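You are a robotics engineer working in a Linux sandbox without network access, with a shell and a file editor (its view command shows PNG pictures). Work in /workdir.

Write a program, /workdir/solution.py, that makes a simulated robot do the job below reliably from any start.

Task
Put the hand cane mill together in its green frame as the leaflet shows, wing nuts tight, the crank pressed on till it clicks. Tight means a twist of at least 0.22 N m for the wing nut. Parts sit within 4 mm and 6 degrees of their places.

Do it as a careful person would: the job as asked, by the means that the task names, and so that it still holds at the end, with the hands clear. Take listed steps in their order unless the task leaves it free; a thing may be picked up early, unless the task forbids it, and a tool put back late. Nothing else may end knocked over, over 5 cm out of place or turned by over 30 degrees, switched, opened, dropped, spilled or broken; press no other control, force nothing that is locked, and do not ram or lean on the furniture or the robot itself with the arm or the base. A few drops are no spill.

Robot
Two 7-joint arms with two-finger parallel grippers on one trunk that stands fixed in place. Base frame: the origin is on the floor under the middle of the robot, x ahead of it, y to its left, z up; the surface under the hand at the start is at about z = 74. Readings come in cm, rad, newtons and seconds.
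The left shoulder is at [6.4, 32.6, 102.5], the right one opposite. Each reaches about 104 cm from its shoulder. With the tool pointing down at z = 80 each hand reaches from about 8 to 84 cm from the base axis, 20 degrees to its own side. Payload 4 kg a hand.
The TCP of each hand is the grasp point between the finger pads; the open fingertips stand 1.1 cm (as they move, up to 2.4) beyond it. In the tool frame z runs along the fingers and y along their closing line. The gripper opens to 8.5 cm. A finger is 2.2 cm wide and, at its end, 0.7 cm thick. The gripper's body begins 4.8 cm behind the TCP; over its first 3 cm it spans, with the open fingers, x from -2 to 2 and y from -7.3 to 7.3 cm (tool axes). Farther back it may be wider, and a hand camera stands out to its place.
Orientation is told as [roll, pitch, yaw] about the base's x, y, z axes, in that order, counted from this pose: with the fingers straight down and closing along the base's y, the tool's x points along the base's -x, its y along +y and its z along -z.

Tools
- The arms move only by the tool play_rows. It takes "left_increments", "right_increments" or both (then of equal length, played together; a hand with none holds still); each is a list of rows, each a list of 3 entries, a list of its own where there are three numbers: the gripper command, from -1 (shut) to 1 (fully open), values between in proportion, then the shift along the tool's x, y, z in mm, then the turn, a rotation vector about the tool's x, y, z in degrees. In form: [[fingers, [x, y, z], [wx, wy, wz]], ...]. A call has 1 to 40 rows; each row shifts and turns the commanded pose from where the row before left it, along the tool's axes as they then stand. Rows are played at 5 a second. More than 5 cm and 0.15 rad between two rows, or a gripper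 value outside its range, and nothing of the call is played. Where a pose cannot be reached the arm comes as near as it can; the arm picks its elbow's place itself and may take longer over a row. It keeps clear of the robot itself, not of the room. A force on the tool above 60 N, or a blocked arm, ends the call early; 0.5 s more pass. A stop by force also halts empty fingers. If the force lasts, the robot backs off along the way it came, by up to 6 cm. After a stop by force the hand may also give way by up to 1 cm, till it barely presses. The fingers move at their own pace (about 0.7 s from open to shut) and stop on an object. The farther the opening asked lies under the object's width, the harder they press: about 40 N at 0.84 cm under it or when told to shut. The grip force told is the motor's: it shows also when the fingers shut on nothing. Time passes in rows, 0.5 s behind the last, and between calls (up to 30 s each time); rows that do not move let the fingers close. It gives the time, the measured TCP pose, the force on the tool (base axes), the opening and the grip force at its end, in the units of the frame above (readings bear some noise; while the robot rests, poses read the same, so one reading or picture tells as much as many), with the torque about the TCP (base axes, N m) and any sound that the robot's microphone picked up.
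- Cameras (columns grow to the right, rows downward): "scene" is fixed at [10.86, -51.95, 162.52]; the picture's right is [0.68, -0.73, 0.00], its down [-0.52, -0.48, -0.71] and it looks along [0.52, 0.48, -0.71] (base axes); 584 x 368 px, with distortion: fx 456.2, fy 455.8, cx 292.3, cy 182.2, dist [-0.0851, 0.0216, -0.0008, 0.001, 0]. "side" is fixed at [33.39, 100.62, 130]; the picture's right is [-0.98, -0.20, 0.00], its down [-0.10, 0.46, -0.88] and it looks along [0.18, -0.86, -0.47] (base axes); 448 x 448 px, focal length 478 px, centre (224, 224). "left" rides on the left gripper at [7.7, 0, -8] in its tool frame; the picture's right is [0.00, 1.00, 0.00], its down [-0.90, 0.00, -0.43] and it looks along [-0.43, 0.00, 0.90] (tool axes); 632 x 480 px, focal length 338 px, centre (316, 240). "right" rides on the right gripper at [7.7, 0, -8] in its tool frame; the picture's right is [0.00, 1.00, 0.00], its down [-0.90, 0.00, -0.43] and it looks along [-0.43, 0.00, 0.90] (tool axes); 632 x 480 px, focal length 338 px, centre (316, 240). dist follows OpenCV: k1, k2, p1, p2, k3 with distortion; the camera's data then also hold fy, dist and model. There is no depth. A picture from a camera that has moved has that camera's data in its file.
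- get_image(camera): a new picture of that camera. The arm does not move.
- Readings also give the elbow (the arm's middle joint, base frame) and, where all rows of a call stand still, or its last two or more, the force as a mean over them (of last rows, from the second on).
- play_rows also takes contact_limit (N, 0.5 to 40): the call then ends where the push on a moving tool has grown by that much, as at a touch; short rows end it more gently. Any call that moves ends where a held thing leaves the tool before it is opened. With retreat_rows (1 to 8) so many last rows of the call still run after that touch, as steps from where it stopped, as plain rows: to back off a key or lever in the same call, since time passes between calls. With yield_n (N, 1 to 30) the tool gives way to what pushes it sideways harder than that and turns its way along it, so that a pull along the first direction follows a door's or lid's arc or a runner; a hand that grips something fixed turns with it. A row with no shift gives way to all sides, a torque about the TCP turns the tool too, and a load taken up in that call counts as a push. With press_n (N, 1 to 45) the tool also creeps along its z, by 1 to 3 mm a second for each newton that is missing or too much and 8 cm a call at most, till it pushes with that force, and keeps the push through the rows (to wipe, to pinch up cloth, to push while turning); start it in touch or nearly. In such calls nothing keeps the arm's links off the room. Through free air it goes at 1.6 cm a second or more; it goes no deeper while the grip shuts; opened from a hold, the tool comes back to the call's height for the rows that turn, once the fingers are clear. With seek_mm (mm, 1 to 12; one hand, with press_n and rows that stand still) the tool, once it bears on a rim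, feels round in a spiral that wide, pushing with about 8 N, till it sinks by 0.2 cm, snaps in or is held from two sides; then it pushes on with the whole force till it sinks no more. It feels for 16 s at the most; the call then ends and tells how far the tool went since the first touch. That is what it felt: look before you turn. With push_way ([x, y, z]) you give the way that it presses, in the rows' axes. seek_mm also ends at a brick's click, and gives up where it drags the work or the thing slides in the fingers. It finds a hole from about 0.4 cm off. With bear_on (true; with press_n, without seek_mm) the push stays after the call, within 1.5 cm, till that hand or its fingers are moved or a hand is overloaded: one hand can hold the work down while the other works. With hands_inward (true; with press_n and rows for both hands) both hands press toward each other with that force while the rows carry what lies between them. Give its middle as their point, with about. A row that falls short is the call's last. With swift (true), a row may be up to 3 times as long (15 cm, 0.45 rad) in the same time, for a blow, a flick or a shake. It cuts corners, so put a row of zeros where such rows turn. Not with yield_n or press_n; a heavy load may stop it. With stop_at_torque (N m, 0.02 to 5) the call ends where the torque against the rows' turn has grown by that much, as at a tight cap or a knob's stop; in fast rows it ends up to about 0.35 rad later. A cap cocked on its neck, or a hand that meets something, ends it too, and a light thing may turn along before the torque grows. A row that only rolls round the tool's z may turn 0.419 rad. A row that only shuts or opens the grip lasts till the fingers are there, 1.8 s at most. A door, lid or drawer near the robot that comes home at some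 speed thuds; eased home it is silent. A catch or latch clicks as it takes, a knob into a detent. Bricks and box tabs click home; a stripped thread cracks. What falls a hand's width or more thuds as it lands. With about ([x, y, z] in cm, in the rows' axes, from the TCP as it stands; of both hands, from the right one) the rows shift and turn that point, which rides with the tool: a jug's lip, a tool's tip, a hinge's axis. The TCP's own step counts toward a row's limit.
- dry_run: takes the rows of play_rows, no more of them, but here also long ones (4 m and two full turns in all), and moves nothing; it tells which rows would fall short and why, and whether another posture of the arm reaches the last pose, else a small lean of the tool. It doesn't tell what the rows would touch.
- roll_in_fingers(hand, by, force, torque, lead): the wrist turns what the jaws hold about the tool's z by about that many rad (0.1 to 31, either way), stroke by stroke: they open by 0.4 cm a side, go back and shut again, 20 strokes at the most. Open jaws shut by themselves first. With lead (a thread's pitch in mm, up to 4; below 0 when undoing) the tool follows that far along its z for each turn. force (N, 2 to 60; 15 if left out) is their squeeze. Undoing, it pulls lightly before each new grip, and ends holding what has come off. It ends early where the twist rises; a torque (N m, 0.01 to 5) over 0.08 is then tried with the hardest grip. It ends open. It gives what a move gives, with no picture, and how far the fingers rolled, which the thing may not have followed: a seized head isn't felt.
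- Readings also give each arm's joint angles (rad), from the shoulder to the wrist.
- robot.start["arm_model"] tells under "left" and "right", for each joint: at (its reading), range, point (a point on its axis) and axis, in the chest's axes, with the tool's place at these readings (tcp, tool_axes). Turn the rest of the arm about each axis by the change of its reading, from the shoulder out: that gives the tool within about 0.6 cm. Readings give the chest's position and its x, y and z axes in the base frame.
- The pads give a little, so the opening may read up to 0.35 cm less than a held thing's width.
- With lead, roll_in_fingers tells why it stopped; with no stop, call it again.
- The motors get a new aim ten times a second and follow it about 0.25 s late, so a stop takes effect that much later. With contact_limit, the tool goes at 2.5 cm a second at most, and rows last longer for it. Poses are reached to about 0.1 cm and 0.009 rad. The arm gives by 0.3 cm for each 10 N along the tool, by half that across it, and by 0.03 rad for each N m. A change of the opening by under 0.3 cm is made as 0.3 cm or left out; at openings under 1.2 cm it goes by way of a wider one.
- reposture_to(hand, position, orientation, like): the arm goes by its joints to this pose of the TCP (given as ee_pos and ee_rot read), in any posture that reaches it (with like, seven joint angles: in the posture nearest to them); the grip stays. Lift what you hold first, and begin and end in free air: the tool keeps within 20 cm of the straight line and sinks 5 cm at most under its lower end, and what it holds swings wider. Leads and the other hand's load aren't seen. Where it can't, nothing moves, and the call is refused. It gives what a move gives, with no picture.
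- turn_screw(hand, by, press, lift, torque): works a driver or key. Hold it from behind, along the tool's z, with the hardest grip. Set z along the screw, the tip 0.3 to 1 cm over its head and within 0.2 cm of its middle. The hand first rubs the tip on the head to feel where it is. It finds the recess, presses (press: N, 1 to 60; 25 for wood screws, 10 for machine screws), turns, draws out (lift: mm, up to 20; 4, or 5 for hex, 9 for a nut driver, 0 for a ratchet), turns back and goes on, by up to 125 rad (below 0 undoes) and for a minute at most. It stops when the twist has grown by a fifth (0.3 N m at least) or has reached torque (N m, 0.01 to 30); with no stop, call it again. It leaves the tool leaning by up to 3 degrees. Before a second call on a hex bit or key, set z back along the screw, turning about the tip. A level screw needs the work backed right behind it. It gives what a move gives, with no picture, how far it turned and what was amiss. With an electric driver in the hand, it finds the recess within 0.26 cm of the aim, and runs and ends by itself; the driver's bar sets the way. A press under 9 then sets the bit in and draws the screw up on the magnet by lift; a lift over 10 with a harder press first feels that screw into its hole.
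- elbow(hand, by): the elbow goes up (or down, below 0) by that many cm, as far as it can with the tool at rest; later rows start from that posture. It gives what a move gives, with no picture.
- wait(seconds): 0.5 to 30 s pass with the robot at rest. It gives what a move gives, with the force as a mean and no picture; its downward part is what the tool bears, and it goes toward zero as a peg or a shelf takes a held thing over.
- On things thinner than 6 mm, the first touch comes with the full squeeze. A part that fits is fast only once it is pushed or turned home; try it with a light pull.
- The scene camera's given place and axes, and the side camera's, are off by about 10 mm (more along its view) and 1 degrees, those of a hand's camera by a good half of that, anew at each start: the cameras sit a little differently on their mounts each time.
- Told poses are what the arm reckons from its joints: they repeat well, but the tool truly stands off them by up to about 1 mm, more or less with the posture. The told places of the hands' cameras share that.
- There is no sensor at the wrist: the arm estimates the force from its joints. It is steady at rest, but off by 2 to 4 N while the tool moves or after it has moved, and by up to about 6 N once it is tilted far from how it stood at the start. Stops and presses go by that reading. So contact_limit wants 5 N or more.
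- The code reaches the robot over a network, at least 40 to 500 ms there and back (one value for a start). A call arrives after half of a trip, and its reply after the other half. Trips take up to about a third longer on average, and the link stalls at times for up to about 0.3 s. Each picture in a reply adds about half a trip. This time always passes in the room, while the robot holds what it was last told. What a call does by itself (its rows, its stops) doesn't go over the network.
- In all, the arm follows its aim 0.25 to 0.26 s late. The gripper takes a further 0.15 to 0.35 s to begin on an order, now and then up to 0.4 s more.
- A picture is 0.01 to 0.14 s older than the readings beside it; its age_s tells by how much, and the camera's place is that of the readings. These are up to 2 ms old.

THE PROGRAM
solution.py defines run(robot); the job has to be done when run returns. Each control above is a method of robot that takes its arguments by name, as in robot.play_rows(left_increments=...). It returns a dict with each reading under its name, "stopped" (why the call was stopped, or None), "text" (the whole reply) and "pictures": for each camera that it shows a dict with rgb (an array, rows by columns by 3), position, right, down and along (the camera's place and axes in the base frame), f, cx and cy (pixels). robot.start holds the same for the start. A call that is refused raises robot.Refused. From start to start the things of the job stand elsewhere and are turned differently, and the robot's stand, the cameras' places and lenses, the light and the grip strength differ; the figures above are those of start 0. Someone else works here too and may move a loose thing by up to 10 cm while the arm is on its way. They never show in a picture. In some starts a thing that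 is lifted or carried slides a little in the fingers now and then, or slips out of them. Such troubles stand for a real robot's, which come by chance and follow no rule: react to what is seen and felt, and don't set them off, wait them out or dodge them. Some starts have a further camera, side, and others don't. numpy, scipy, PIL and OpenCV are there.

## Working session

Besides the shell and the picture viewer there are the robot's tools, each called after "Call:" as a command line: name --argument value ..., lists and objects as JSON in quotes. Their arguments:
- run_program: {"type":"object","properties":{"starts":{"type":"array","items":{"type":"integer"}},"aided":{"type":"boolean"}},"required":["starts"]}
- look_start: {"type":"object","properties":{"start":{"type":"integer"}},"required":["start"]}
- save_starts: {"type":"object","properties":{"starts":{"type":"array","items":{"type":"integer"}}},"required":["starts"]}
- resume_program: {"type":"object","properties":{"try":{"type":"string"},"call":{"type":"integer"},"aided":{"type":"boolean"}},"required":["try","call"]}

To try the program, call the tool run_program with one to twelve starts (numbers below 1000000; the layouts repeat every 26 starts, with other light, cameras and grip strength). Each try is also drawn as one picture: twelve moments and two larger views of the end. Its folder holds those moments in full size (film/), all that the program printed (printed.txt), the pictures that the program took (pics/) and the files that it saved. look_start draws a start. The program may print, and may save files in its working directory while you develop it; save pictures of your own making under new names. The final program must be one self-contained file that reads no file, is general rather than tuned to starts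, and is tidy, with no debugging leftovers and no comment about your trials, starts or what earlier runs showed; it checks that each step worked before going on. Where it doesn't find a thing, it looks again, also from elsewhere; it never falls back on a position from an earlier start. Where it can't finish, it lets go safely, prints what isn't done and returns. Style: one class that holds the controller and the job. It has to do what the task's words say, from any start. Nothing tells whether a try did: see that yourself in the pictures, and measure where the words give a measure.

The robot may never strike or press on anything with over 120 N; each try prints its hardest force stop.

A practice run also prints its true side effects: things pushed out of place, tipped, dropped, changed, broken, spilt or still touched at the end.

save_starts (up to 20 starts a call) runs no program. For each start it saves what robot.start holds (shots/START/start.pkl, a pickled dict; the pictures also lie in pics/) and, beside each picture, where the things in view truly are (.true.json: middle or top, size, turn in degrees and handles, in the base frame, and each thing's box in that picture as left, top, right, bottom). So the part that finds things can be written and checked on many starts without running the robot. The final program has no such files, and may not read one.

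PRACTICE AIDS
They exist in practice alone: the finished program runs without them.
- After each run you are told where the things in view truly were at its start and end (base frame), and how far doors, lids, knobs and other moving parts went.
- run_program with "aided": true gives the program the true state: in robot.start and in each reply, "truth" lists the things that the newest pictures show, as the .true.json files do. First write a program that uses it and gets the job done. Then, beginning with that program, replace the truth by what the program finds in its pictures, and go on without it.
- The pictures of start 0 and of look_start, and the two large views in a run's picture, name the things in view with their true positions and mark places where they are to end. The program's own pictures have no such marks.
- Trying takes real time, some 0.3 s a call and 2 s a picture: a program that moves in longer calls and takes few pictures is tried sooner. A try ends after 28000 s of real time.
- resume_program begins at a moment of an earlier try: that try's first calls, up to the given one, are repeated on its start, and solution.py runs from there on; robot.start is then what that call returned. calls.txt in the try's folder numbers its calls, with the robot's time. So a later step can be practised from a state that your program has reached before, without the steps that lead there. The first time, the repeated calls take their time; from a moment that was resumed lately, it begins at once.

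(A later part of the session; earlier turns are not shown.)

```bash
cd /workdir && cat src/j_plan.py src/k_skills.py
```

```text
    # ------------------------------------------------------------ planning

    def free_spots(self, thing):
        """Free places on the table to put a thing down: near where it is, and where one hand or both work well."""
        grid = box(np.arange(38, 82, 3), np.arange(-51, 52, 3), (self.level,))
        columns = grid[:, None] + np.outer((0.3, 3, 6), Z)
        free = np.min([distance(other.kind.model, place(inv(other.pose), columns.reshape(-1, 3))).reshape(-1, 3).min(1)
                       for other in self.things if other is not thing], axis=0) - thing.kind.model.radius
        crowded = 4 * (7 - free).clip(0) + 1000 * (free < 1.5)
        wishes = [thing.pose[:2, 3], (46, -14), (46, 14), (58, -32), (58, 32)]
        return grid[list({np.argmin(np.linalg.norm(grid[:, :2] - wish, axis=1) + crowded) for wish in wishes})]

    def stops_for(self, thing, step):
        """Where a thing is now, its seats, and places to put it down for a new grip."""
        def stop(rest, entry=LIFT, cost=0, seat=False, left_at=None):
            T = rest if left_at is None else left_at
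            return Record(rest=rest, pose=T, path=[moved(rest if seat else T, by) for by in entry] + [T], cost=cost, seat=seat)

        frame, kind = self.frame.pose, thing.kind
        seats = [stop(T, step.entry @ frame[:3, :3].T, cost + drop, True, moved(T, drop * Z))
                 for seat, cost in step.seats for twin in kind.twins for T in [frame @ seat @ twin] for drop in step.drops]
        rests = [stop(T @ lie.pose, cost=0.01 * apart(T, thing.pose)[0] + 0.2 * bool(k), left_at=T @ tilted)
                 for spot in self.free_spots(thing) for k, lie in enumerate(kind.lies) for tilted in lie.tilted
                 for T in (pose(spot) @ turn(Z, yaw) for yaw in range(0, lie.period, 30))]
        if thing.source is not None:
            rests.append(stop(thing.source, cost=0.5))
        return [stop(thing.pose)] + seats + rests, range(1, len(seats) + 1)

    def hold_costs(self, stops, grasps, step):
        """What each grasp by each arm costs at each stop, judged by reach and by the room above the table."""
        grips, widths = np.array([grasp.tool for grasp in grasps]), np.array([grasp.width for grasp in grasps])
        tools, hovers = (np.array([stop.path[k] for stop in stops])[:, None] @ grips for k in (-1, 0))
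        lean = np.degrees(np.arccos(-tools[..., 2, 2].clip(-1, 1)))
        possible = lean < 70
        for width in set(widths):
            corners = hand_model(round(width, 1)).whole.corners
            corners = corners[ConvexHull(corners).vertices]
            rows = tools[:, widths == width, 2]
            possible[:, widths == width] &= (rows[..., :3] @ corners.T).min(-1) + rows[..., 3] > self.level + 0.08
        if step.name == "wing nut":
            possible[[stop.seat for stop in stops]] &= (np.abs(grips[:, :2, 2:]) < (0.1, 0.25)).all((1, 2)) & (widths < 1)
        costs = np.full((len(stops), 2, len(grasps)), np.inf)
        for k, arm in enumerate(self.arms):
            costs[:, k][possible] = np.maximum(*(postures(arm, T[possible])[1].min(1) for T in (tools, hovers)))
        costs += (0.012 * lean + np.add.outer([stop.cost for stop in stops], [0.5 * grasp.cost for grasp in grasps]))[:, None]
        return costs.reshape(len(stops), -1)

    def crowding(self, thing, stop, arm, grasp):
        """The cost of what stands in the hand's way at a stop."""
        tool = stop.pose @ grasp.tool
        opening = grasp.width + (RELEASE if stop.seat else SLACK)
        way_in = through([T @ grasp.tool for T in stop.path], 1.5) + [stop.path[0] @ grasp.tool]
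        way_out = [tool @ shift(z=-back) for back in (0, 2, 4)]
        if not reaches(arm, way_in + way_out).all():
            return np.inf
        room = 1.0
        for T, width in [(T, opening) for T in way_out] + [(T, grasp.width) for T in way_in]:
            room = self.room(T, width, apart_from=thing, enough=room) if room > 0.05 else room
        return np.inf if room <= 0.05 else 0.25 * (1 - room) / (room + 0.1)

    def plan(self, thing, step):
        """The next leg of a thing's way to its seat: the arm, its grasp and where to take the thing."""
        stops, ends = self.stops_for(thing, step)
        holder = next((arm for arm in self.arms if arm.held is thing), None)
        grasps = grasps_of(thing.kind) + ([holder.grip.planned] if holder else [])
        holds = list(itertools.product(self.arms, grasps))
        costs = self.hold_costs(stops, grasps, step)
        checked = np.zeros(costs.shape, bool)
        if holder:
            costs[0], checked[0] = [0 if arm is holder and grasp is holder.grip.planned else np.inf for arm, grasp in holds], True
        while True:
            total, legs = cheapest_chain(costs, ends)
            if not np.isfinite(total):
                raise RuntimeError(f"no grip takes the {thing.kind.name} to its place")
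            unchecked = {(stop, hold) for start, hold, end in legs for stop in (start, end) if not checked[stop, hold]}
            if not unchecked:
                arm, grasp = holds[legs[0][1]]
                return Record(arm=arm, grasp=grasp, stop=stops[legs[0][2]], cost=total, legs=len(legs))
            for stop, hold in unchecked:
                costs[stop, hold] += self.crowding(thing, stops[stop], *holds[hold])
                checked[stop, hold] = True

    # ------------------------------------------------------------ handling

    def pick(self, arm, thing, grasp):
        """Lifts a thing, looking at it on the way; gives up where it isn't as planned."""
        planned = thing.pose
        for back in (9, 4):
            T = thing.pose @ grasp.tool @ shift(z=-back)
            if back == 9:
                self.travel(arm, drawn_in(arm, T))
            elif not self.feel(arm, T):
                raise RuntimeError(f"something is in the way to the {thing.kind.name}")
            arm.opening = grasp.width + SLACK
            if not self.check_place(thing, [self.look(arm)]):
                return self.find_again(thing)
            if unlike(planned, thing.pose) > 1.2:
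                return
        T = thing.pose @ grasp.tool
        if not self.feel(arm, T @ shift(z=-3.5), T @ shift(z=-0.6)) or (
                not self.feel(arm, T, pace=0.2) and apart(arm.at, T)[0] > 0.3):
            self.glide(arm, T @ shift(z=-4))
            raise RuntimeError(f"the fingers struck the {thing.kind.name}")
        if place(T, hand_model(grasp.width).fingers.corners)[:, 2].min() < self.level + 0.35:
            self.feel(arm, moved(T, -0.7 * Z), force=5, pace=0.12)
            T = moved(T, ((arm.at - T)[2, 3] + 0.12) * Z)
            self.glide(arm, T)
        self.set_fingers(arm, 0)
        if not -0.5 < arm.width - grasp.width < 0.3:
            self.let_go(arm, grasp.width + SLACK)
            raise RuntimeError(f"the fingers missed the {thing.kind.name}")
        thing.source, arm.held = thing.pose, thing
        arm.grip = Record(tool=inv(thing.pose) @ T, width=grasp.width, planned=grasp, doubt=0.06)
        self.glide(arm, moved(arm.at, LIFT[0]))
        self.check_grip(arm, self.look(arm))

    def let_go(self, arm, opening):
        arm.held = None
        self.set_fingers(arm, opening)
        self.glide(arm, arm.at @ shift(z=-4))

    def put_down(self, arm, stop):
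        self.travel(arm, stop.path[0] @ arm.grip.tool)
        self.check_grip(arm, self.look(arm))
        T = stop.pose @ arm.grip.tool
        if not self.feel(arm, moved(T, 0.5 * Z)):
            self.glide(arm, moved(T, LIFT[0]))
            raise RuntimeError(f"something lies under the {arm.held.kind.name}")
        self.feel(arm, moved(T, -0.05 * Z), force=5, pace=0.15)
        arm.held.pose = stop.rest
        self.let_go(arm, arm.grip.width + SLACK)

    def sight(self, arm, stop):
        """Measures the held part and the frame in one picture; returns the stop's path as it is seen from here."""
        view = self.look(arm)
        self.check_grip(arm, view)
        drift = self.drift(view, stop.path[-2][:3, 3])
        return [drift @ T for T in stop.path]

    def line_up(self, arm, stop):
        """Brings the held part exactly before its seat; returns the rest of its way, for the tool."""
        for tries in range(3):
            path = self.sight(arm, stop)
            miss = unlike(arm.held.pose, path[-2])
            if miss < 0.08 or tries == 2:
                return [T @ arm.grip.tool for T in path[-2:]]
            self.glide(arm, between(arm.at, path[-2] @ arm.grip.tool, 0.6 if tries or miss < 0.15 else 1))

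    def approach(self, arm, stop):
        """Brings the held part along its way in, up to where the fit gets close."""
        self.travel(arm, stop.path[0] @ arm.grip.tool)
        path = self.sight(arm, stop)
        if self.crowding(arm.held, stop, arm, arm.grip.planned) == np.inf:
            raise RuntimeError(f"the {arm.held.kind.name} has slid in the fingers")
        if not self.feel(arm, *(T @ arm.grip.tool for T in path[:-1]), force=8):
            self.glide(arm, path[0] @ arm.grip.tool)
            raise RuntimeError(f"the {arm.held.kind.name} touched something on its way in")

    def insert(self, arm, stop):
        """Brings the held part to its seat, gently."""
        self.approach(arm, stop)
        for _ in range(4):
            before, home = self.line_up(arm, stop)
            way = unit((home - before)[:3, 3])
            self.feel(arm, before, moved(home, 0.1 * way), force=8, pace=0.3)
            seat = self.sight(arm, stop)[-1]
            if unlike(arm.held.pose, seat) < 0.35:
                return
            self.glide(arm, moved(arm.at, (before - arm.at)[:3, 3] @ way * way))
        self.glide(arm, *(T @ arm.grip.tool for T in stop.path[-2::-1]))
        raise RuntimeError(f"the {arm.held.kind.name} doesn't go in")

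    def roll(self, arm, degrees, sink=0.0, **options):
        """Turns the hand about its own axis, clockwise from above; tells whether nothing stopped it."""
        count = int(abs(degrees) / 12.1) + 1
        return self.play(arm, [arm.at @ turn(Z, degrees * k / count) @ shift(z=sink * k / count) for k in range(1, count + 1)], **options)

    def tighten(self, arm):
        """Turns a nut on in small steps; tells whether it got tight."""
        twists = [0]
        for _ in range(9):
            self.roll(arm, 4)
            twists.append(arm.torque[2] - arm.idle_twist)
            if np.mean(twists[-2:]) > TIGHT or arm.width > 0.55 and twists[-1] > 0.6 * TIGHT:
                return True
        return False

    def screw_down(self, arm, stop):
        """Turns a nut down its stud by half turns, holding its wings by their faces, till it is tight."""
        nut, grip, arm.held = arm.held, arm.grip.planned.tool, None
        self.roll(arm, np.clip(100 - arm.wound, 20, 240), press_n=4)
        for stroke in range(36):
            if arm.wound > 40:
                wings = arm.at @ inv(grip)
                self.set_fingers(arm, NUT_OPENING)
                if stroke % 4 == 0:
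                    arm.idle_twist = arm.torque[2]
                    self.glide(arm, self.measure_nut(arm, nut, wings, stop.rest) @ grip)
                self.roll(arm, -180)
                self.set_fingers(arm, 0)
            if arm.width > 0.8 or arm.width < 0.1:
                raise RuntimeError("the fingers missed the wings of the nut")
            angle = min(180, 100 - arm.wound)
            if not self.roll(arm, angle, PITCH * angle / 360, stop_at_torque=0.35) and self.tighten(arm):
                break
        else:
            raise RuntimeError("the wing nut doesn't get tight")
        wings = arm.at @ inv(grip)
        self.set_fingers(arm, NUT_OPENING)
        self.measure_nut(arm, nut, wings, stop.rest)
        stop.rest = pose(stop.rest[:3, 3], nut.pose[:3, :3])

    def measure_nut(self, arm, nut, near, seat):
        """Measures how high a nut stands on its stud; returns its pose as it is seen from here."""
        view = self.look(arm)
        drift = self.drift(view, seat[:3, 3])
        stud = pose((*place(drift, seat[:3, 3])[:2], near[2, 3])) @ turn(Z, np.degrees(np.arctan2(near[1, 0], near[0, 0])))
        match = max((self.refit(nut, moved(stud, up * Z), [view], stud, [0.03, 0.03, 0.2, 0.003, 0.003, 0.05], (8, 5, 3))
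                     for up in (0, 0.2, -0.2)), key=lambda match: match.support)
        if match.support < 0.3:
            raise RuntimeError("the wing nut isn't seen on its stud")
        nut.pose = inv(drift) @ match.pose
        return pose((*stud[:2, 3], match.pose[2, 3]), stud[:3, :3])

    def sits(self, arm, thing, seat):
        """Looks whether a part that was let go lies in its seat."""
        view = self.look(arm)
        middle = place(seat, thing.kind.model.middle)
        drift = self.drift(view, middle)
        match = self.confirm(thing, drift @ seat, view, pose(middle), 0.05, [0.4] * 3 + [0.06] * 3,
                             [drift @ moved(seat, up * Z) for up in (0.5, 1, 1.7, 2.5)])
        thing.pose = inv(drift) @ match.pose
        return match.support > 0.3 and unlike(thing.pose, seat) < 0.4
```

```bash
cd /workdir && cat src/h_move.py src/i_sight.py src/l_job.py
```

```text
# ---------------------------------------------------------------- the robot at work

TABLE_LOW, TABLE_HIGH = (28, -66), (102, 62)
LIFT = np.array([(0, 0, 2.0)])
SURE = 0.45
PATIENCE = 2
PITCH, NUT_OPENING, TIGHT = 0.1, 4.4, 0.5


class MillAssembler:
    """Controls the robot and does the job. A step that goes wrong raises a RuntimeError and is tried again."""

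    def __init__(self, robot):
        self.robot = robot
        chest = pose(robot.start["chest position"], np.transpose(robot.start["chest axes"]))
        self.arms = [make_arm(name, robot.start["arm_model"][name], chest) for name in ("left", "right")]
        self.kinds = make_kinds()
        self.things, self.frame, self.level, self.clicked = [], None, 74.0, False
        self.take_readings(robot.start)

    # ------------------------------------------------------------ moving

    def call(self, name, **arguments):
        reply = getattr(self.robot, name)(**arguments)
        self.take_readings(reply)
        return reply

    def take_readings(self, reply):
        for arm in self.arms:
            if arm.name + "_ee_pos" in reply:
                rot = Rotation.from_euler("xyz", reply[arm.name + "_ee_rot"]).as_matrix()
                self.set_tool(arm, pose(reply[arm.name + "_ee_pos"], rot) @ DOWN)
                arm.width, arm.torque = reply[arm.name + "_gripper_width"], np.array(reply[arm.name + "_wrist_torque"])
                arm.wound = -arm.side * np.degrees(reply[arm.name + "_joint angles"][6])
        self.clicked |= "click" in str(reply.get("heard"))

    @staticmethod
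    def set_tool(arm, T):
        arm.at = T
        if arm.held:
            arm.held.pose = T @ inv(arm.grip.tool)

    def play(self, arm, poses, **options):
        """Takes the tool through the poses; tells whether nothing stopped it."""
        rows = rows_for(arm.at, poses, arm.opening)
        return not any(self.call("play_rows", **{arm.name + "_increments": rows[first:first + 40]}, **options)["stopped"]
                       for first in range(0, len(rows), 40))

    def glide(self, arm, *poses):
        """Moves straight from pose to pose, through free air."""
        if not self.play(arm, through([arm.at, *poses])):
            raise RuntimeError("the hand was stopped on its way")

    def feel(self, arm, *poses, force=7, pace=0.5):
        """Moves straight from pose to pose till it touches; tells whether it touched nothing."""
        return self.play(arm, through([arm.at, *poses], pace), contact_limit=force)

    def set_fingers(self, arm, opening):
        if opening != arm.opening:
            arm.opening = opening
            self.play(arm, [arm.at])

    def room(self, T, width, held=None, grip=None, apart_from=None, enough=1.5):
        """How far a hand at T, and what it holds, stay from the table and from the other things."""
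        bodies = [(hand_model(round(width, 1)).whole, T)] + ([(held.kind.model, T @ inv(grip))] if held else [])
        others = [thing for thing in self.things if thing is not held and thing is not apart_from]
        for model, at in bodies:
            enough = min(enough, place(at, model.corners)[:, 2].min() - self.level)
            for thing in others:
                enough = gap(model, at, thing.kind.model, thing.pose, enough) if enough > 0 else enough
        return enough

    def room_for(self, arm, T):
        if arm.held:
            return self.room(T, arm.grip.width, arm.held, arm.grip.tool)
        return self.room(T, arm.opening)

    def routes(self, arm, target):
        """Clear ways to the target within the arm's reach, the short ones first."""
        ends = [(T, self.room_for(arm, T)) for T in (arm.at, target)]

        def clear(T):
            needed = min(1.4, *(0.7 * room - 0.05 + 0.12 * max(np.dot(apart(T, end), (1, 0.1)) - 3, 0) for end, room in ends))
            return self.room_for(arm, T) >= needed

        top = max(arm.at[2, 3], target[2, 3])
        for rise in (None, 0, 3, 6, 10, 15, 20, 26):
            first, last = (T if rise is None or top + rise - T[2, 3] < 1 else drawn_in(arm, moved(T, (top + rise - T[2, 3]) * Z))
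                           for T, _ in ends)
            ways = [sweep(first, last, winding) for winding in (0, 1, -1)]
            for way in sorted(ways, key=lambda way: (unwinds(arm, [first] + way), len(way)))[:2]:
                path = ([] if first is arm.at else sweep(arm.at, first)) + way + ([] if last is target else sweep(last, target))
                if not reaches(arm, path[len(path) > 1:]).all() or not all(clear(T) for T in path[::4] + path):
                    break
                yield path

    def follow_route(self, arm, target):
        """Goes to the target by a route that the arm's joints allow; tells whether there was one."""
        for path in itertools.islice(self.routes(arm, target), 4):
            rows = rows_for(arm.at, path[::-(len(path) // 30 + 1)][::-1], arm.opening)
            if "short" not in self.robot.dry_run(**{arm.name + "_increments": rows})["text"]:
                if not self.play(arm, path):
                    raise RuntimeError("the hand was stopped on its way")
                return True
        return False

    def reposture(self, arm, T):
        self.call("reposture_to", hand=arm.name, position=T[:3, 3].tolist(), like=posture_for(arm, T).tolist(),
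                  orientation=Rotation.from_matrix((T @ DOWN)[:3, :3]).as_euler("xyz").tolist())

    def travel(self, arm, target):
        """Takes the hand to the target, with the other one out of the way."""
        for other in self.arms:
            if other is not arm and not other.parked:
                self.park(other)
        arm.parked = False
        if not self.follow_route(arm, target):
            aloft = (46, -36 * arm.side, self.level + 36)
            self.follow_route(arm, drawn_in(arm, pose(aloft, arm.at[:3, :3])))
            if arm.at[2, 3] > self.level + 33:
                self.reposture(arm, drawn_in(arm, pose(aloft, target[:3, :3])))
            if not self.follow_route(arm, target):
                raise RuntimeError("there is no clear way for the hand")

    def park(self, arm):
        arm.parked = True
        T = moved(leaning(15, -20 * arm.side, 0), (44, -48 * arm.side, self.level + 28))
        if not self.follow_route(arm, T):
            self.follow_route(arm, drawn_in(arm, pose(T[:3, 3], arm.at[:3, :3])))

    # ------------------------------------------------------------ seeing

    def look(self, arm):
        picture = self.call("get_image", camera=arm.name)["pictures"][arm.name]
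        axes = Rotation.from_matrix(np.transpose([picture["right"], picture["down"], picture["along"]]))
        self.set_tool(arm, pose(picture["position"], axes.as_matrix()) @ inv(MOUNT))
        return make_view(picture["rgb"], picture["f"], (picture["cx"], picture["cy"]), tool=arm.at,
                         camera=arm.at @ arm.mount, fingers=hand_model(round(max(arm.width, 0), 1)).fingers)

    def look_from(self, arm, T):
        self.travel(arm, T)
        return self.look(arm)

    def blockers(self, view, thing):
        """What may hide a thing in a picture."""
        back = inv(view.camera)
        return [(view.fingers, back @ view.tool, 0.1)] + [(other.kind.model, back @ other.pose, 0.03)
                                                          for other in self.things if other is not thing]

    def cover(self, view, thing):
        """The pixels that show the fingers or other things."""
        return grown(np.max([silhouette(view, model, T) for model, T, _ in self.blockers(view, thing)], axis=0), 3) > 0

    def refit(self, thing, T, views, axes, sigmas, reaches):
        """The pose near T that suits the pictures best, and the share of the edges that they bear out.

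        The sigmas tell how far the thing may be shifted along the axes and turned about them.
        """
        sights = [(view, inv(view.camera) @ axes, self.blockers(view, thing)) for view in views]
        base = inv(axes) @ T
        x, support = fit_edges(lambda x: [(view, thing.kind.model, seen @ twist(x) @ base, blockers)
                                          for view, seen, blockers in sights], sigmas, reaches)
        matched, length = support.sum(0)
        return Record(pose=axes @ twist(x) @ base, matched=matched, support=matched / (length + 60))

    def best_match(self, thing, views, low, high, lies, known=(), count=4):
        """The best of the known poses and of those that a search of the table turns up."""
        kind, covers = thing.kind, [self.cover(view, thing) for view in views]
        best = Record(pose=thing.pose, support=0)
        for T in [*known, *(T for lie in lies for T in search(views, covers, kind, lie, low, high, self.level, count))]:
            middle = place(T, kind.model.middle)
            seeing = [view for view in views if in_picture(view, place(inv(view.camera), middle), -10)]
            if seeing:
                nearest = min(np.linalg.norm(view.camera[:3, 3] - middle) for view in seeing)
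                reaches = (7, 4, 3) if nearest > 26 else (14, 7, 4, 3)
                match = self.refit(thing, T, seeing, pose(middle), [1, 1, 0.03, kind.wobble, kind.wobble, 0.2], reaches)
                best = match if match.support > best.support else best
        return best

    def calibrate(self, arm, views):
        """Finds the camera's true place on the hand, from pictures of the frame and of the finger pads."""
        pads, start = pads_model(), self.frame.pose

        def scene(x):
            back = inv(MOUNT @ twist(x[:6]))
            entries = [(view, self.frame.kind.model, back @ inv(view.tool) @ start @ twist(x[6:]), [(view.fingers, back, 0.15)])
                       for view in views]
            return entries + [(view, pads, back, []) for view in views[:3] * with_pads]

        x = np.r_[untwist(inv(MOUNT) @ arm.mount), np.zeros(6)]
        for with_pads, reaches in ((False, (24, 16, 12, 8, 5)), (True, (12, 8, 5, 3))):
            x, support = fit_edges(scene, [0.7] * 3 + [0.012] * 3 + [1, 1, 0.5, 0.001, 0.001, 0.05], reaches, x)
        if support[:, 0].sum() < 0.45 * support[:, 1].sum():
            raise RuntimeError("the frame isn't seen well")
        arm.mount, self.frame.pose = MOUNT @ twist(x[:6]), start @ twist(x[6:])
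        for view in views:
            view.camera = view.tool @ arm.mount

    def survey(self):
        """Calibrates both cameras and finds everything on the table."""
        def overhead(arm, x, y):
            return looking(leaning(25, 0, 0), (x, -y * arm.side, self.level), 38)

        for arm in self.arms:
            self.reposture(arm, overhead(arm, 46, 38))
            arm.parked = True
        views, places = [], []
        for arm in self.arms:
            own = [self.look(arm)] + [self.look_from(arm, overhead(arm, x, y)) for x, y in ((76, 40), (76, 12), (50, 8))]
            if not self.frame:
                self.frame = Record(kind=self.kinds["frame"], pose=None, fitted=True)
                self.frame.pose = self.best_match(self.frame, own[2:], (50, -25), (80, 25), self.frame.kind.lies).pose
                self.things.append(self.frame)
            middle = place(self.frame.pose, 9 * Z)
            for lean, toward, roll in ((55, 20, 0), (25, 30, 90), (25, 10, -90)):
                own.append(self.look_from(arm, looking(leaning(lean, toward * arm.side, roll * arm.side), middle, 29)))
            self.calibrate(arm, own)
            views, places = views + own, places + [self.frame.pose]
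        self.frame.pose = between(*places, 0.5)
        self.level = self.frame.pose[2, 3]
        for kind in list(self.kinds.values())[1:]:
            for _ in range(kind.count):
                thing = Record(kind=kind, pose=None, fitted=False, source=None)
                thing.pose = self.best_match(thing, views, TABLE_LOW, TABLE_HIGH, kind.lies[:1]).pose
                self.things.append(thing)

    def check_place(self, thing, views, span=2.5, lies=None):
        """Looks for a thing near its known place; tells whether the pictures bear it out."""
        middle = place(thing.pose, thing.kind.model.middle)[:2]
        match = self.best_match(thing, views, middle - span, middle + span, lies or lies_like(thing), [thing.pose], 3)
        if match.support > SURE:
            thing.pose = min((match.pose @ twin for twin in thing.kind.twins), key=lambda T: apart(T, thing.pose)[1])
        return match.support > SURE

    def viewpoints(self, arm, spot):
        """Clear poses within reach from which the camera sees a spot of the table from different sides."""
        bearing = np.degrees(np.arctan2(*(spot - arm.shoulder)[1::-1]))
        for roll in (0, 70, -70):
            poses = (looking(leaning(lean, bearing, roll), spot, distance) for lean in (25, 40, 55) for distance in (29, 35))
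            yield from itertools.islice((T for T in poses if reaches(arm, [T])[0] and self.room(T, FULL_OPEN, enough=4) >= 4), 1)

    def find_again(self, thing):
        """Searches for a thing that isn't where it was: first round that place, then all over the table."""
        last = place(thing.pose, thing.kind.model.middle)
        spots = [(x, y) for x in (46, 64, 82) for y in (-48, -24, 0, 24, 48)]
        for x, y in [last[:2]] + sorted(spots, key=lambda spot: np.linalg.norm(spot - last[:2])):
            arm = self.arms[int(y < 0)]
            self.set_fingers(arm, FULL_OPEN)
            views = []
            for T in self.viewpoints(arm, np.array([x, y, self.level])):
                views.append(self.look_from(arm, T))
                match = self.best_match(thing, views, (x - 15, y - 15), (x + 15, y + 15), thing.kind.lies)
                if match.support > SURE and len(views) > 1:
                    thing.pose = match.pose
                    return
                if match.support < 0.7 * SURE and len(views) > 1:
                    break
        raise LookupError(f"the {thing.kind.name} can't be found")

    def confirm(self, thing, T, view, axes, doubt, sigmas, guesses):
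        """A thing's pose in a picture: close to T, unless a looser fit or one from the guesses is clearly better."""
        steady = self.refit(thing, T, [view], axes, doubt * np.repeat((1, 0.13), 3), (8, 5, 3) if doubt > 0.03 else (4, 3))
        best = steady
        for guess in [T, *guesses]:
            match = self.refit(thing, guess, [view], axes, sigmas, (14, 7, 4, 3))
            if match.support > max(steady.support + 0.1, best.support) and match.matched > 1.1 * steady.matched:
                best = match
            if guess is T and best.support > 0.55:
                break
        return best

    def check_grip(self, arm, view):
        """Measures how the held thing sits in the fingers."""
        thing, axes = arm.held, view.tool @ shift(z=1.5)
        guesses = [axes @ shift(x, 0, z) @ turn(Y, angle) @ inv(axes) @ thing.pose
                   for x, z, angle in itertools.product((0, -0.6, 0.6), (0, 0.7), (0, -12, 12))]
        match = self.confirm(thing, thing.pose, view, axes, arm.grip.doubt, [0.4, 0.06, 0.4, 0.02, 0.15, 0.03], guesses)
        if match.support < 0.3:
            raise RuntimeError(f"the {thing.kind.name} isn't seen in the fingers")
        grip = arm.grip
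        thing.pose, grip.tool, grip.doubt = match.pose, inv(match.pose) @ view.tool, 0.015
        if unlike(grip.tool, grip.planned.tool) > 0.7:
            grip.planned = Record(tool=grip.tool, width=grip.width, cost=0)

    def drift(self, view, near):
        """How far the frame stands off its known pose in this picture, most exactly near a point."""
        match = self.refit(self.frame, self.frame.pose, [view], pose(near), [0.12] * 3 + [0.003] * 3, (7, 4, 3))
        return match.pose @ inv(self.frame.pose)

    # ------------------------------------------------------------ the job

    def advance(self, thing, step):
        """Takes a part one leg further; tells whether it is in its place now."""
        leg = self.plan(thing, step)
        if leg.arm.held is not thing:
            self.pick(leg.arm, thing, leg.grasp)
        elif not leg.stop.seat:
            self.put_down(leg.arm, leg.stop)
        else:
            self.insert(leg.arm, leg.stop)
            if step.name == "wing nut":
                self.screw_down(leg.arm, leg.stop)
            self.let_go(leg.arm, max(leg.arm.opening, leg.arm.grip.width + RELEASE, 1.3))
            if not self.sits(leg.arm, thing, leg.stop.rest):
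                raise RuntimeError(f"the {thing.kind.name} doesn't sit right")
            return True
        return False

    def fit(self, step):
        loose = [thing for thing in self.things if thing.kind.name == step.name and not thing.fitted]
        thing = min(loose, key=lambda thing: np.linalg.norm((thing.pose - self.frame.pose @ step.seats[0][0])[:3, 3]))
        troubles = 0
        for _ in range(30):
            try:
                if self.advance(thing, step):
                    thing.fitted = True
                    return
            except (RuntimeError, self.robot.Refused) as trouble:
                troubles += 1
                if troubles > PATIENCE:
                    break
                self.recover(thing, trouble)
        raise LookupError(f"the {step.name} isn't in its place")

    def recover(self, thing, trouble):
        """Finds out where a part is after something went wrong."""
        print(f"trying again: {trouble}")
        for arm in self.arms:
            if arm.held:
                try:
                    self.check_grip(arm, self.look(arm))
                except RuntimeError:
                    arm.held = None
                    thing.pose = pose((*thing.pose[:2, 3], self.level)) @ thing.kind.lies[0].pose
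                    self.find_again(thing)
```

```bash
cd /workdir && cat src/b_model.py src/c_shapes.py src/f_arm.py
```

```text
# ---------------------------------------------------------------- solids and their edges

def box(xs, ys, zs):
    return np.array(list(itertools.product(xs, ys, zs)), float)


def prism(axis, ends, outline):
    """A convex outline, given in the other two axes, drawn out along an axis (0, 1 or 2)."""
    return np.vstack([np.insert(np.array(outline, float), axis, end, axis=1) for end in ends])


def circle(axis, level, at, radius, sides=24):
    angles = (np.arange(sides) + 0.5) * 2 * np.pi / sides
    return prism(axis, [level], np.array(at) + radius * np.c_[np.cos(angles), np.sin(angles)])


def rod(axis, at, *stations, sides=24):
    """A round solid from its (level, radius) stations."""
    return np.vstack([circle(axis, level, at, radius, sides) for level, radius in stations])


def both(axis, *solids):
    """The solids and their mirror images."""
    return [solid * np.where(np.arange(3) == axis, sign, 1) for solid in solids for sign in (1, -1)]


def make_model(solids, outlines=(), step=0.25):
    """A union of convex solids, with points along its edges and along outlines drawn on it."""
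    planes, edges = [], []
    for solid in solids:
        hull = ConvexHull(solid)
        faces = hull.equations
        planes.append(faces[np.unique(faces.round(4) + 0.0, axis=0, return_index=True)[1]])
        for face, k in np.argwhere(hull.neighbors > np.arange(len(faces))[:, None]):
            normals = faces[[face, hull.neighbors[face, k]], :3]
            if normals[0] @ normals[1] < 0.9999:
                edges.append(np.r_[solid[np.delete(hull.simplices[face], k)], normals])
    for outline in outlines:
        edges += [np.r_[[a, b], np.zeros((2, 3))] for a, b in zip(outline, np.roll(outline, 1, axis=0))]
    corners, edges = np.vstack(solids), np.array(edges)
    model = Record(solids=solids, corners=corners, low=corners.min(0), high=corners.max(0),
                   planes=np.vstack(planes).astype(np.float32), starts=np.cumsum([0] + [len(p) for p in planes[:-1]]))
    model.middle = (model.low + model.high) / 2
    model.radius = np.linalg.norm(corners - model.middle, axis=1).max()

    spans = edges[:, 1] - edges[:, 0]
    counts = np.ceil(np.linalg.norm(spans, axis=1) / step).astype(int)
    edge = np.repeat(np.arange(len(edges)), counts)
    steps, sides = (spans / counts[:, None])[edge], edges[edge, 2:]
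    points = edges[edge, 0] + steps * np.concatenate([np.arange(n) + 0.5 for n in counts])[:, None]
    across = np.cross(unit(steps), sides[:, 0])
    filled = np.mean([distance(model, points + 0.02 * (np.cos(a) * sides[:, 0] + np.sin(a) * across)) < 1e-4
                      for a in (np.arange(12) + 0.5) * np.pi / 6], axis=0)
    smooth = (sides[:, 0] * sides[:, 1]).sum(1) > 0.85
    keep = ~sides.any((1, 2)) | np.where(smooth, filled < 0.6, (np.abs(filled - 0.5) > 0.05) & (filled < 0.9))
    model.points, model.steps, model.sides, model.smooth = points[keep], steps[keep], sides[keep], smooth[keep]
    probes = np.r_[corners, points[filled < 0.7]]
    model.probes = probes[np.unique(np.round(probes / 0.3), axis=0, return_index=True)[1]]
    return model


def distance(model, points):
    """How far the points lie outside the model, at least; below zero inside."""
    heights = model.planes[:, :3] @ points.astype(np.float32).T + model.planes[:, 3:]
    ends = np.r_[model.starts[1:], len(heights)]
    return np.min([heights[a:b].max(0) for a, b in zip(model.starts, ends)], axis=0)


def gap(a, A, b, B, enough=2.0):
    """The room between two models at the poses A and B, up to what is enough."""
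    between_them = inv(B) @ A
    if np.linalg.norm(place(between_them, a.middle) - b.middle) > a.radius + b.radius + enough:
        return enough
    for one, other, T in ((a, b, between_them), (b, a, inv(between_them))):
        points = place(T, one.probes)
        points = points[((points > other.low - enough) & (points < other.high + enough)).all(1)]
        if len(points):
            enough = min(enough, float(distance(other, points).min()))
    return enough


def hides(model, points, eye, grow=-0.02):
    """Which points the model hides from the eye."""
    hidden = np.zeros(len(points), bool)
    near = np.linalg.norm(np.cross(unit(points - eye), model.middle - eye), axis=1) < model.radius + max(grow, 0)
    if near.any():
        at_point = points[near].astype(np.float32) @ model.planes[:, :3].T + (model.planes[:, 3] - np.float32(grow))
        drop = at_point - (model.planes[:, :3] @ eye + model.planes[:, 3] - grow).astype(np.float32)
        crossing = at_point / np.where(np.abs(drop) < 1e-6, np.float32(1e-6), drop)
        enter = np.maximum.reduceat(np.where(drop > -1e-6, crossing, 0), model.starts, axis=1)
        leave = np.minimum.reduceat(np.where(drop > -1e-6, 1, crossing), model.starts, axis=1)
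        hidden[near] = (np.maximum(enter, 0) < np.minimum(leave, 1)).any(1)
    return hidden


def visible(model, eye):
    """The edge points in sight of the eye, which is given in the model's axes."""
    facing = np.einsum("nij,nj->ni", model.sides, eye - model.points)
    seen = np.flatnonzero(np.where(model.smooth, facing[:, 0] * facing[:, 1] < 0, facing.max(1) >= 0))
    return seen[~hides(model, model.points[seen], eye)]


# ---------------------------------------------------------------- the shapes of the hand and of the mill

FULL_OPEN = 8.52
STUDS = ((1.9, 5.6), (-1.9, -5.6))


def fingertip(width):
    """How far the fingertips stand beyond the TCP at an opening."""
    return np.sqrt(5.75 ** 2 - (width / 2 - 0.57) ** 2) - 3.3


@functools.lru_cache(maxsize=64)
def hand_model(width):
    """The hand at an opening, in the tool's axes: as a whole, and its fingers alone."""
    def link(half, *joints):
        return np.vstack([rod(0, at, (-half, 0.6), (half, 0.6), sides=8) for at in joints])

    y, tip = width / 2, fingertip(width)
    swing = np.arctan2(tip + 3.3, y - 0.57) - 0.99
    knuckle, heel = (3.06 + 3.17 * np.cos(swing), -8.35 + 3.17 * np.sin(swing)), (y + 2.55, tip - 5.1)
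    fingers = both(1, box((-1.1, 1.1), (y, y + 0.72), (tip - 3.75, tip)),
                   np.r_[box((-0.8, 0.8), (y + 0.7, y + 1.3), (tip - 0.6,)), link(1.3, (y + 0.8, tip - 4.45), heel)],
                   link(1.95, (y + 0.8, tip - 4.45), (1.32, -7.75)), link(1.2, heel, knuckle, (3.06, -8.35)))
    body = [np.r_[box((-2, 2), (-2, 2), (-4.8,)), box((-2, 2), (-3.8, 3.8), (-7.8,))],
            np.r_[box((-2, 2), (-3.8, 3.8), (-7.8,)), rod(2, (0, 0), (-10, 3.9), (-14, 3.9), sides=12)],
            box((6.3, 9.7), (-1.4, 1.4), (-11.5, -7.8)), prism(1, (-1, 1), [(3, -11.5), (3, -13), (8, -12), (7, -10)]),
            box((3, 8), (-4.6, 4.6), (-16.5, -13.8)), box((-5.6, -3), (-1.7, 1.7), (-11.8, -7.9)),
            rod(2, (0, 0), (-14, 4.6), (-22, 4.6), (-27, 6.5), (-36, 6.5), sides=8)]
    return Record(whole=make_model(fingers + body, step=0.5), fingers=make_model(fingers, step=0.5))


def pads_model():
    """The finger pads of the open hand, as its camera sees them."""
    y, tip = FULL_OPEN / 2, fingertip(FULL_OPEN)
    outline = [(side * x, tip - z) for side in (1, -1) for x, z in ((1.08, 3.68), (1.08, 0.5), (0.93, 0.17), (0.6, 0))]
    pad = [(x, face, z) for x, z in outline for face in (y + 0.07 + 0.065 * x, y + 0.65)]
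    return make_model(both(1, np.array(pad)), step=0.15)


def frame_model():
    cheek = (5.0, 6.2)
    post = np.r_[box((1.1, 2.7), cheek, (6.7, 16.1)), box((1.3, 2.7), (5.2, 6.0), (16.4,))]
    return make_model(
        [box((-9.2, 6.8), (-7.97, 7.97), (0, 0.9)), box((-8.2, -7.8), (-4.3, 4.3), (0.9, 1.43)),
         box((5.4, 5.8), (-4.3, 4.3), (0.9, 1.43)), box((-3.29, 3.29), (6.2, 11.39), (4.4, 5.02))]
        + both(1, box((-8.2, 5.8), (4.3, 4.7), (0.9, 1.43)), box((-1.2, 1.2), (7.97, 10.2), (0, 0.45)),
               prism(1, cheek, [(-5, 0.9), (5, 0.9), (2.7, 6.7), (-2.7, 6.7)]),
               prism(1, cheek, [(-2.7, 7.1), (-2.7, 9.9), (-6.8, 9.9), (-6.8, 9.3)]),
               rod(2, (-4.2, 5.6), (9.9, 0.35), (11.28, 0.35), (11.5, 0.19), sides=16),
               box((-0.62, 0.62), (4.55, 6.65), (6.7, 7.8)),
               *both(0, post, box((0.62, 1.5), (4.55, 6.65), (6.7, 8.41))))
        + both(0, rod(2, (1.9, 10.2), (5.02, 0.35), (6.69, 0.35), (6.91, 0.19), sides=16))
        + [rod(2, stud, (16.4, 0.29), (18.55, 0.29), sides=16) for stud in STUDS])


def pan_model():
    def corner(a, b):
        return [(a, 0), (a, b - 0.6), (a - 0.18, b - 0.18), (a - 0.6, b), (0, b)]

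    outer, inner = corner(6.48, 4.18), corner(6.34, 4.04)
    walls = [prism(2, (0, 3.12), outer[i:i + 2] + inner[i:i + 2]) for i in range(4)]
    return make_model(both(0, *both(1, *walls, prism(2, (0, 0.14), inner + [(0, 0)]))))


def strainer_model():
    return make_model([box((-5.88, 5.88), (-3.59, 3.59), (0, 0.12))]
                      + both(0, box((5.88, 6.03), (-3.59, 3.59), (0, 1.1)), box((5.88, 6.03), (-1.4, 1.4), (1.1, 2.7)))
                      + both(1, box((-6.03, 6.03), (3.59, 3.77), (0, 1.1)), box((-6.03, 6.03), (3.77, 4.43), (0.95, 1.1))))


def roller_model(long):
    collar = [rod(1, (0, 0), (-7.9, 0.87), (-7.3, 0.87))] if long else []
    return make_model([rod(1, (0, 0), (-4.41, 2.03), (-4.15, 2.17), (4.15, 2.17), (4.41, 2.03)),
                       rod(1, (0, 0), (7.21, 2.52), (8.21, 2.52)),
                       rod(1, (0, 0), (-9.5 if long else -6.79, 0.59), (8.42, 0.59), sides=16)] + collar)


def block_model(height, grooves):
    arc = np.linspace(0, np.pi, 7)
    xs, zs = 0.62 * np.cos(arc), 0.62 * np.sin(arc)
    tops = height - zs * (grooves - 1)
    slices = [prism(1, (-1.05, 1.05), [(xs[k], z[k]) for k in (i, i + 1) for z in (zs, tops)]) for i in range(6)]
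    return make_model(slices + both(0, box((0.62, 1.06), (-1.05, 1.05), (0, height)),
                                    *both(1, box((1.06, 1.5), (0.655, 1.05), (0, height)))), step=0.15)


def guard_model():
    return make_model([box((-3.09, 3.09), (-0.27, 0.03), (0, 11.04)), box((-2.81, 2.81), (-2.1, -0.27), (10.76, 11.04)),
                       box((-3.09, 3.09), (0.03, 2.17), (0, 0.43)), box((-0.21, 0.21), (0.03, 1.97), (7.2, 11.0))]
                      + both(0, box((2.81, 3.09), (-2.1, -0.27), (0, 11.04))),
                      both(0, circle(2, 0.43, (1.9, 1.19), 0.43, 16)))


def bridge_model():
    return make_model([box((-2.69, 2.69), (-6.6, 6.6), (0, 0.79)), box((-0.52, 0.52), (-2.12, 2.12), (0.79, 2.47))],
                      [circle(2, 0.79, stud, 0.39, 16) for stud in STUDS])


def chute_model():
    return make_model([box((0.3, 2.85), (-6.59, 6.59), (0, 0.16)), box((-2.81, 0.3), (-2.96, 2.96), (0, 0.16))]
                      + both(1, box((-2.81, 2.85), (2.75, 2.96), (0.16, 2.0))),
                      both(1, circle(2, 0.16, (1.58, 5.6), 0.45, 16)))


def nut_model():
    wing = prism(1, (-0.15, 0.15), [(0.7, 0.24), (1.3, 0.6), (1.7, 1.5), (1.5, 2.1), (0.9, 2.0), (0.5, 1.1)])
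    return make_model([rod(2, (0, 0), (0, 0.85), (1.1, 0.64))] + both(0, wing),
                      [circle(2, 0, (0, 0), 0.42, 16), circle(2, 1.1, (0, 0), 0.34, 16)], step=0.12)


def crank_model():
    return make_model([rod(1, (0, 0), (-2.4, 1.2), (0, 1.2)), box((0, 8.5), (-2.34, -1.75), (-0.66, 0.66)),
                       rod(1, (8.5, 0), (-8.6, 0.89), (-8.2, 1.17), (-2.0, 1.17), (-1.6, 0.89))],
                      [circle(1, 0, (0, 0), 0.76)])


def rest_model():
    """The wooden rest of the rollers; their axes lie at x = +-4.1, z = 3.53."""
    stops = [box((x - 0.21, x + 0.21), (5.1, 6.1), (2.9, 3.7)) for x in (3.05, 5.15)]
    return make_model([box((-6.8, 6.8), (-7, 7), (0, 0.5))] + both(1, box((-6, 6), (5.1, 6.1), (0.5, 2.9)), *both(0, *stops)))


def leaflet_model():
    return make_model([prism(1, (-21.07, 21.07), [(0, 0.4), (0, 0), (15.2, 26.6), (19, 0)])], step=0.7)


# ---------------------------------------------------------------- the arms

DOWN = turn(Y, 180)
MOUNT = pose((7.707, 0, -7.94)) @ turn(Y, -25.52) @ turn(Z, 90)
SWIVELS = np.radians(np.arange(-30, 76, 15))


def make_arm(name, joints, chest):
    """An arm's measures, taken from its model with all joints turned back to zero."""
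    T, points, axes = chest, [], []
    for at, point, axis in zip(joints["at"], joints["point"], unit(np.array(joints["axis"]))):
        points.append(place(T, point))
        axes.append(T[:3, :3] @ axis)
        T = T @ pose(point) @ turn(axis, -np.degrees(at)) @ inv(pose(point))
    tool = T @ pose(joints["tcp"], Rotation.from_matrix(np.transpose(joints["tool_axes"])).as_matrix())
    upper, fore, hand = np.diff([points[1][2], points[3][2], points[5][2], tool[2, 3]])
    return Record(name=name, side=np.sign(axes[0][2]), shoulder=np.r_[points[0][:2], points[1][2]], upper=upper,
                  fore=fore, hand=hand, upright=tool[:3, :3], limits=np.array(joints["range"]).T,
                  mount=MOUNT, opening=FULL_OPEN, held=None, grip=None, parked=False)


def bend(axes, way):
    """Turns axes about their z and then their y till z points along the way: both angles and the new axes."""
    x, y, z = np.moveaxis(np.einsum("...ji,...j->...i", axes, way), -1, 0)
    spin, lean = np.arctan2(y, x), np.arccos(z.clip(-1, 1))
    across = np.einsum("...ij,...j->...i", axes, np.stack([-np.sin(spin), np.cos(spin), 0 * x], -1))
    return spin, lean, np.stack([np.cross(across, way), across, way], -1)


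def postures(arm, poses):
    """For each pose the joint angles at several places of the elbow and wrist, and how awkward each is."""
    poses = np.asarray(poses)[:, None]
    reach = poses[..., :3, 3] - arm.hand * poses[..., :3, 2] - arm.shoulder
    span, way = np.linalg.norm(reach, axis=-1, keepdims=True), unit(reach)
    along = ((arm.upper ** 2 - arm.fore ** 2 + span ** 2) / (2 * span)).clip(-arm.upper, arm.upper)
    up = unit(Z - way * way[..., 2:])
    outward = np.cos(SWIVELS)[:, None] * up + arm.side * np.sin(SWIVELS)[:, None] * np.cross(way, up)
    elbow = along * way + np.sqrt(arm.upper ** 2 - along ** 2) * outward
    q1, q2, axes = bend(np.eye(3), unit(elbow))
    q3, q4, axes = bend(axes, unit(reach - elbow))
    backward = np.abs(q1) + np.abs(q3) > np.pi
    q1, q2, q3 = q1 + np.pi * backward, np.where(backward, -q2, q2), q3 + np.pi * backward
    q5, q6, axes = bend(axes, poses[..., :3, 2] + 0 * elbow)
    rolled = np.swapaxes(axes, -1, -2) @ poses[..., :3, :3] @ arm.upright.T
    q7 = np.arctan2(rolled[..., 1, 0], rolled[..., 0, 0])
    angles = np.concatenate([np.stack([q1, q2, -q3, q4, -q5, q6, -q7], -1),
                             np.stack([q1, q2, -q3, q4, np.pi - q5, -q6, np.pi - q7], -1)], 1)
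    angles = (angles * np.resize((arm.side, 1), 7) + np.pi) % (2 * np.pi) - np.pi
    margin = np.minimum(angles - arm.limits[0], arm.limits[1] - angles).min(-1)
    stretch = span[..., 0] - arm.upper - arm.fore
    cramped = (16 - reach[..., 0]).clip(0)
    cost = (4 * (0.3 - margin).clip(0) + 3 * (0.45 - np.abs(angles[..., 5])).clip(0) + 0.05 * (stretch + 6).clip(0) ** 2
            + 0.5 * np.abs(np.tile(SWIVELS, 2) - 0.45) + 0.3 * np.abs(angles[..., 4]) + 0.1 * cramped
            + 0.5 * (angles[..., 5] < 0) + 0.5 * (np.abs(angles[..., 6]) - 2).clip(0))
    return angles, np.where((margin < 0.05) | (stretch > -0.3), np.inf, cost)


def posture_for(arm, T):
    """The most comfortable joint angles at a pose."""
    angles, cost = postures(arm, [T])
    return angles[0, cost.argmin()]


def reaches(arm, poses):
    return np.isfinite(postures(arm, poses)[1].min(1))


def leaning(lean, toward, roll):
    """A tool that leans from the vertical toward an azimuth; at roll 0 its camera is on that side."""
    return turn(Z, toward) @ turn(Y, 180 - lean) @ turn(Z, 180 + roll)


def looking(tool, target, distance):
    """The tool, shifted so that its camera looks at the target from a distance."""
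    camera = tool @ MOUNT
    return moved(tool, target - camera[:3, 3] - distance * camera[:3, 2])


def drawn_in(arm, T):
    """T, leant away from the shoulder and then brought toward it, as far as it takes to be within easy reach."""
    outward = unit((T[:3, 3] - arm.shoulder) * (1, 1, 0))
    for lean, back in [(lean, 0) for lean in range(0, 30, 3)] + [(30, back) for back in range(40)]:
        near = pose(T[:3, 3] - back * outward, (turn(np.cross(outward, Z), lean * (T[2, 2] < -0.6)) @ T)[:3, :3])
        if np.linalg.norm(place(near, -arm.hand * Z) - arm.shoulder) < arm.upper + arm.fore - 1.5:
            break
    return near


def sweep(A, B, winding=0, pace=None):
    """Poses from A to B, with so many further whole turns about the tool's z.

    They lie a pace apart; with no pace they are set for a brisk move that starts and ends softly.
    """
    axis = np.cross(A[:3, 2], B[:3, 2])
    swing = np.degrees(np.arctan2(np.linalg.norm(axis), A[:3, 2] @ B[:3, 2]))
    left = inv(turn(unit(axis), swing) @ A) @ B
    roll = np.degrees(np.arctan2(left[1, 0], left[0, 0])) + 360 * winding
    length = apart(A, B)[0]
    count = int(max(length / pace if pace else max(length / 3, length ** 0.5), np.hypot(swing, roll) / 5.4)) + 1
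    shares = np.arange(1, count + 1) / count
    return [pose(A[:3, 3] + share * (B - A)[:3, 3], (turn(unit(axis), share * swing) @ A @ turn(Z, share * roll))[:3, :3])
            for share in (shares if pace else shares ** 2 * (3 - 2 * shares))]


def through(poses, pace=None):
    return [T for A, B in zip(poses, poses[1:]) for T in sweep(A, B, 0, pace)]


def rows_for(start, poses, opening):
    steps = [untwist(inv(A) @ B) for A, B in zip([start] + poses, poses)]
    return [[2 * opening / FULL_OPEN - 1, (10 * step[:3]).tolist(), np.degrees(step[3:]).tolist()] for step in steps]


def unwinds(arm, poses):
    """Whether the last joint would have to pass its end on the way through the poses."""
    return bool((np.abs(np.diff(postures(arm, poses)[0][:, len(SWIVELS) // 2, 6])) > np.pi).any())
```

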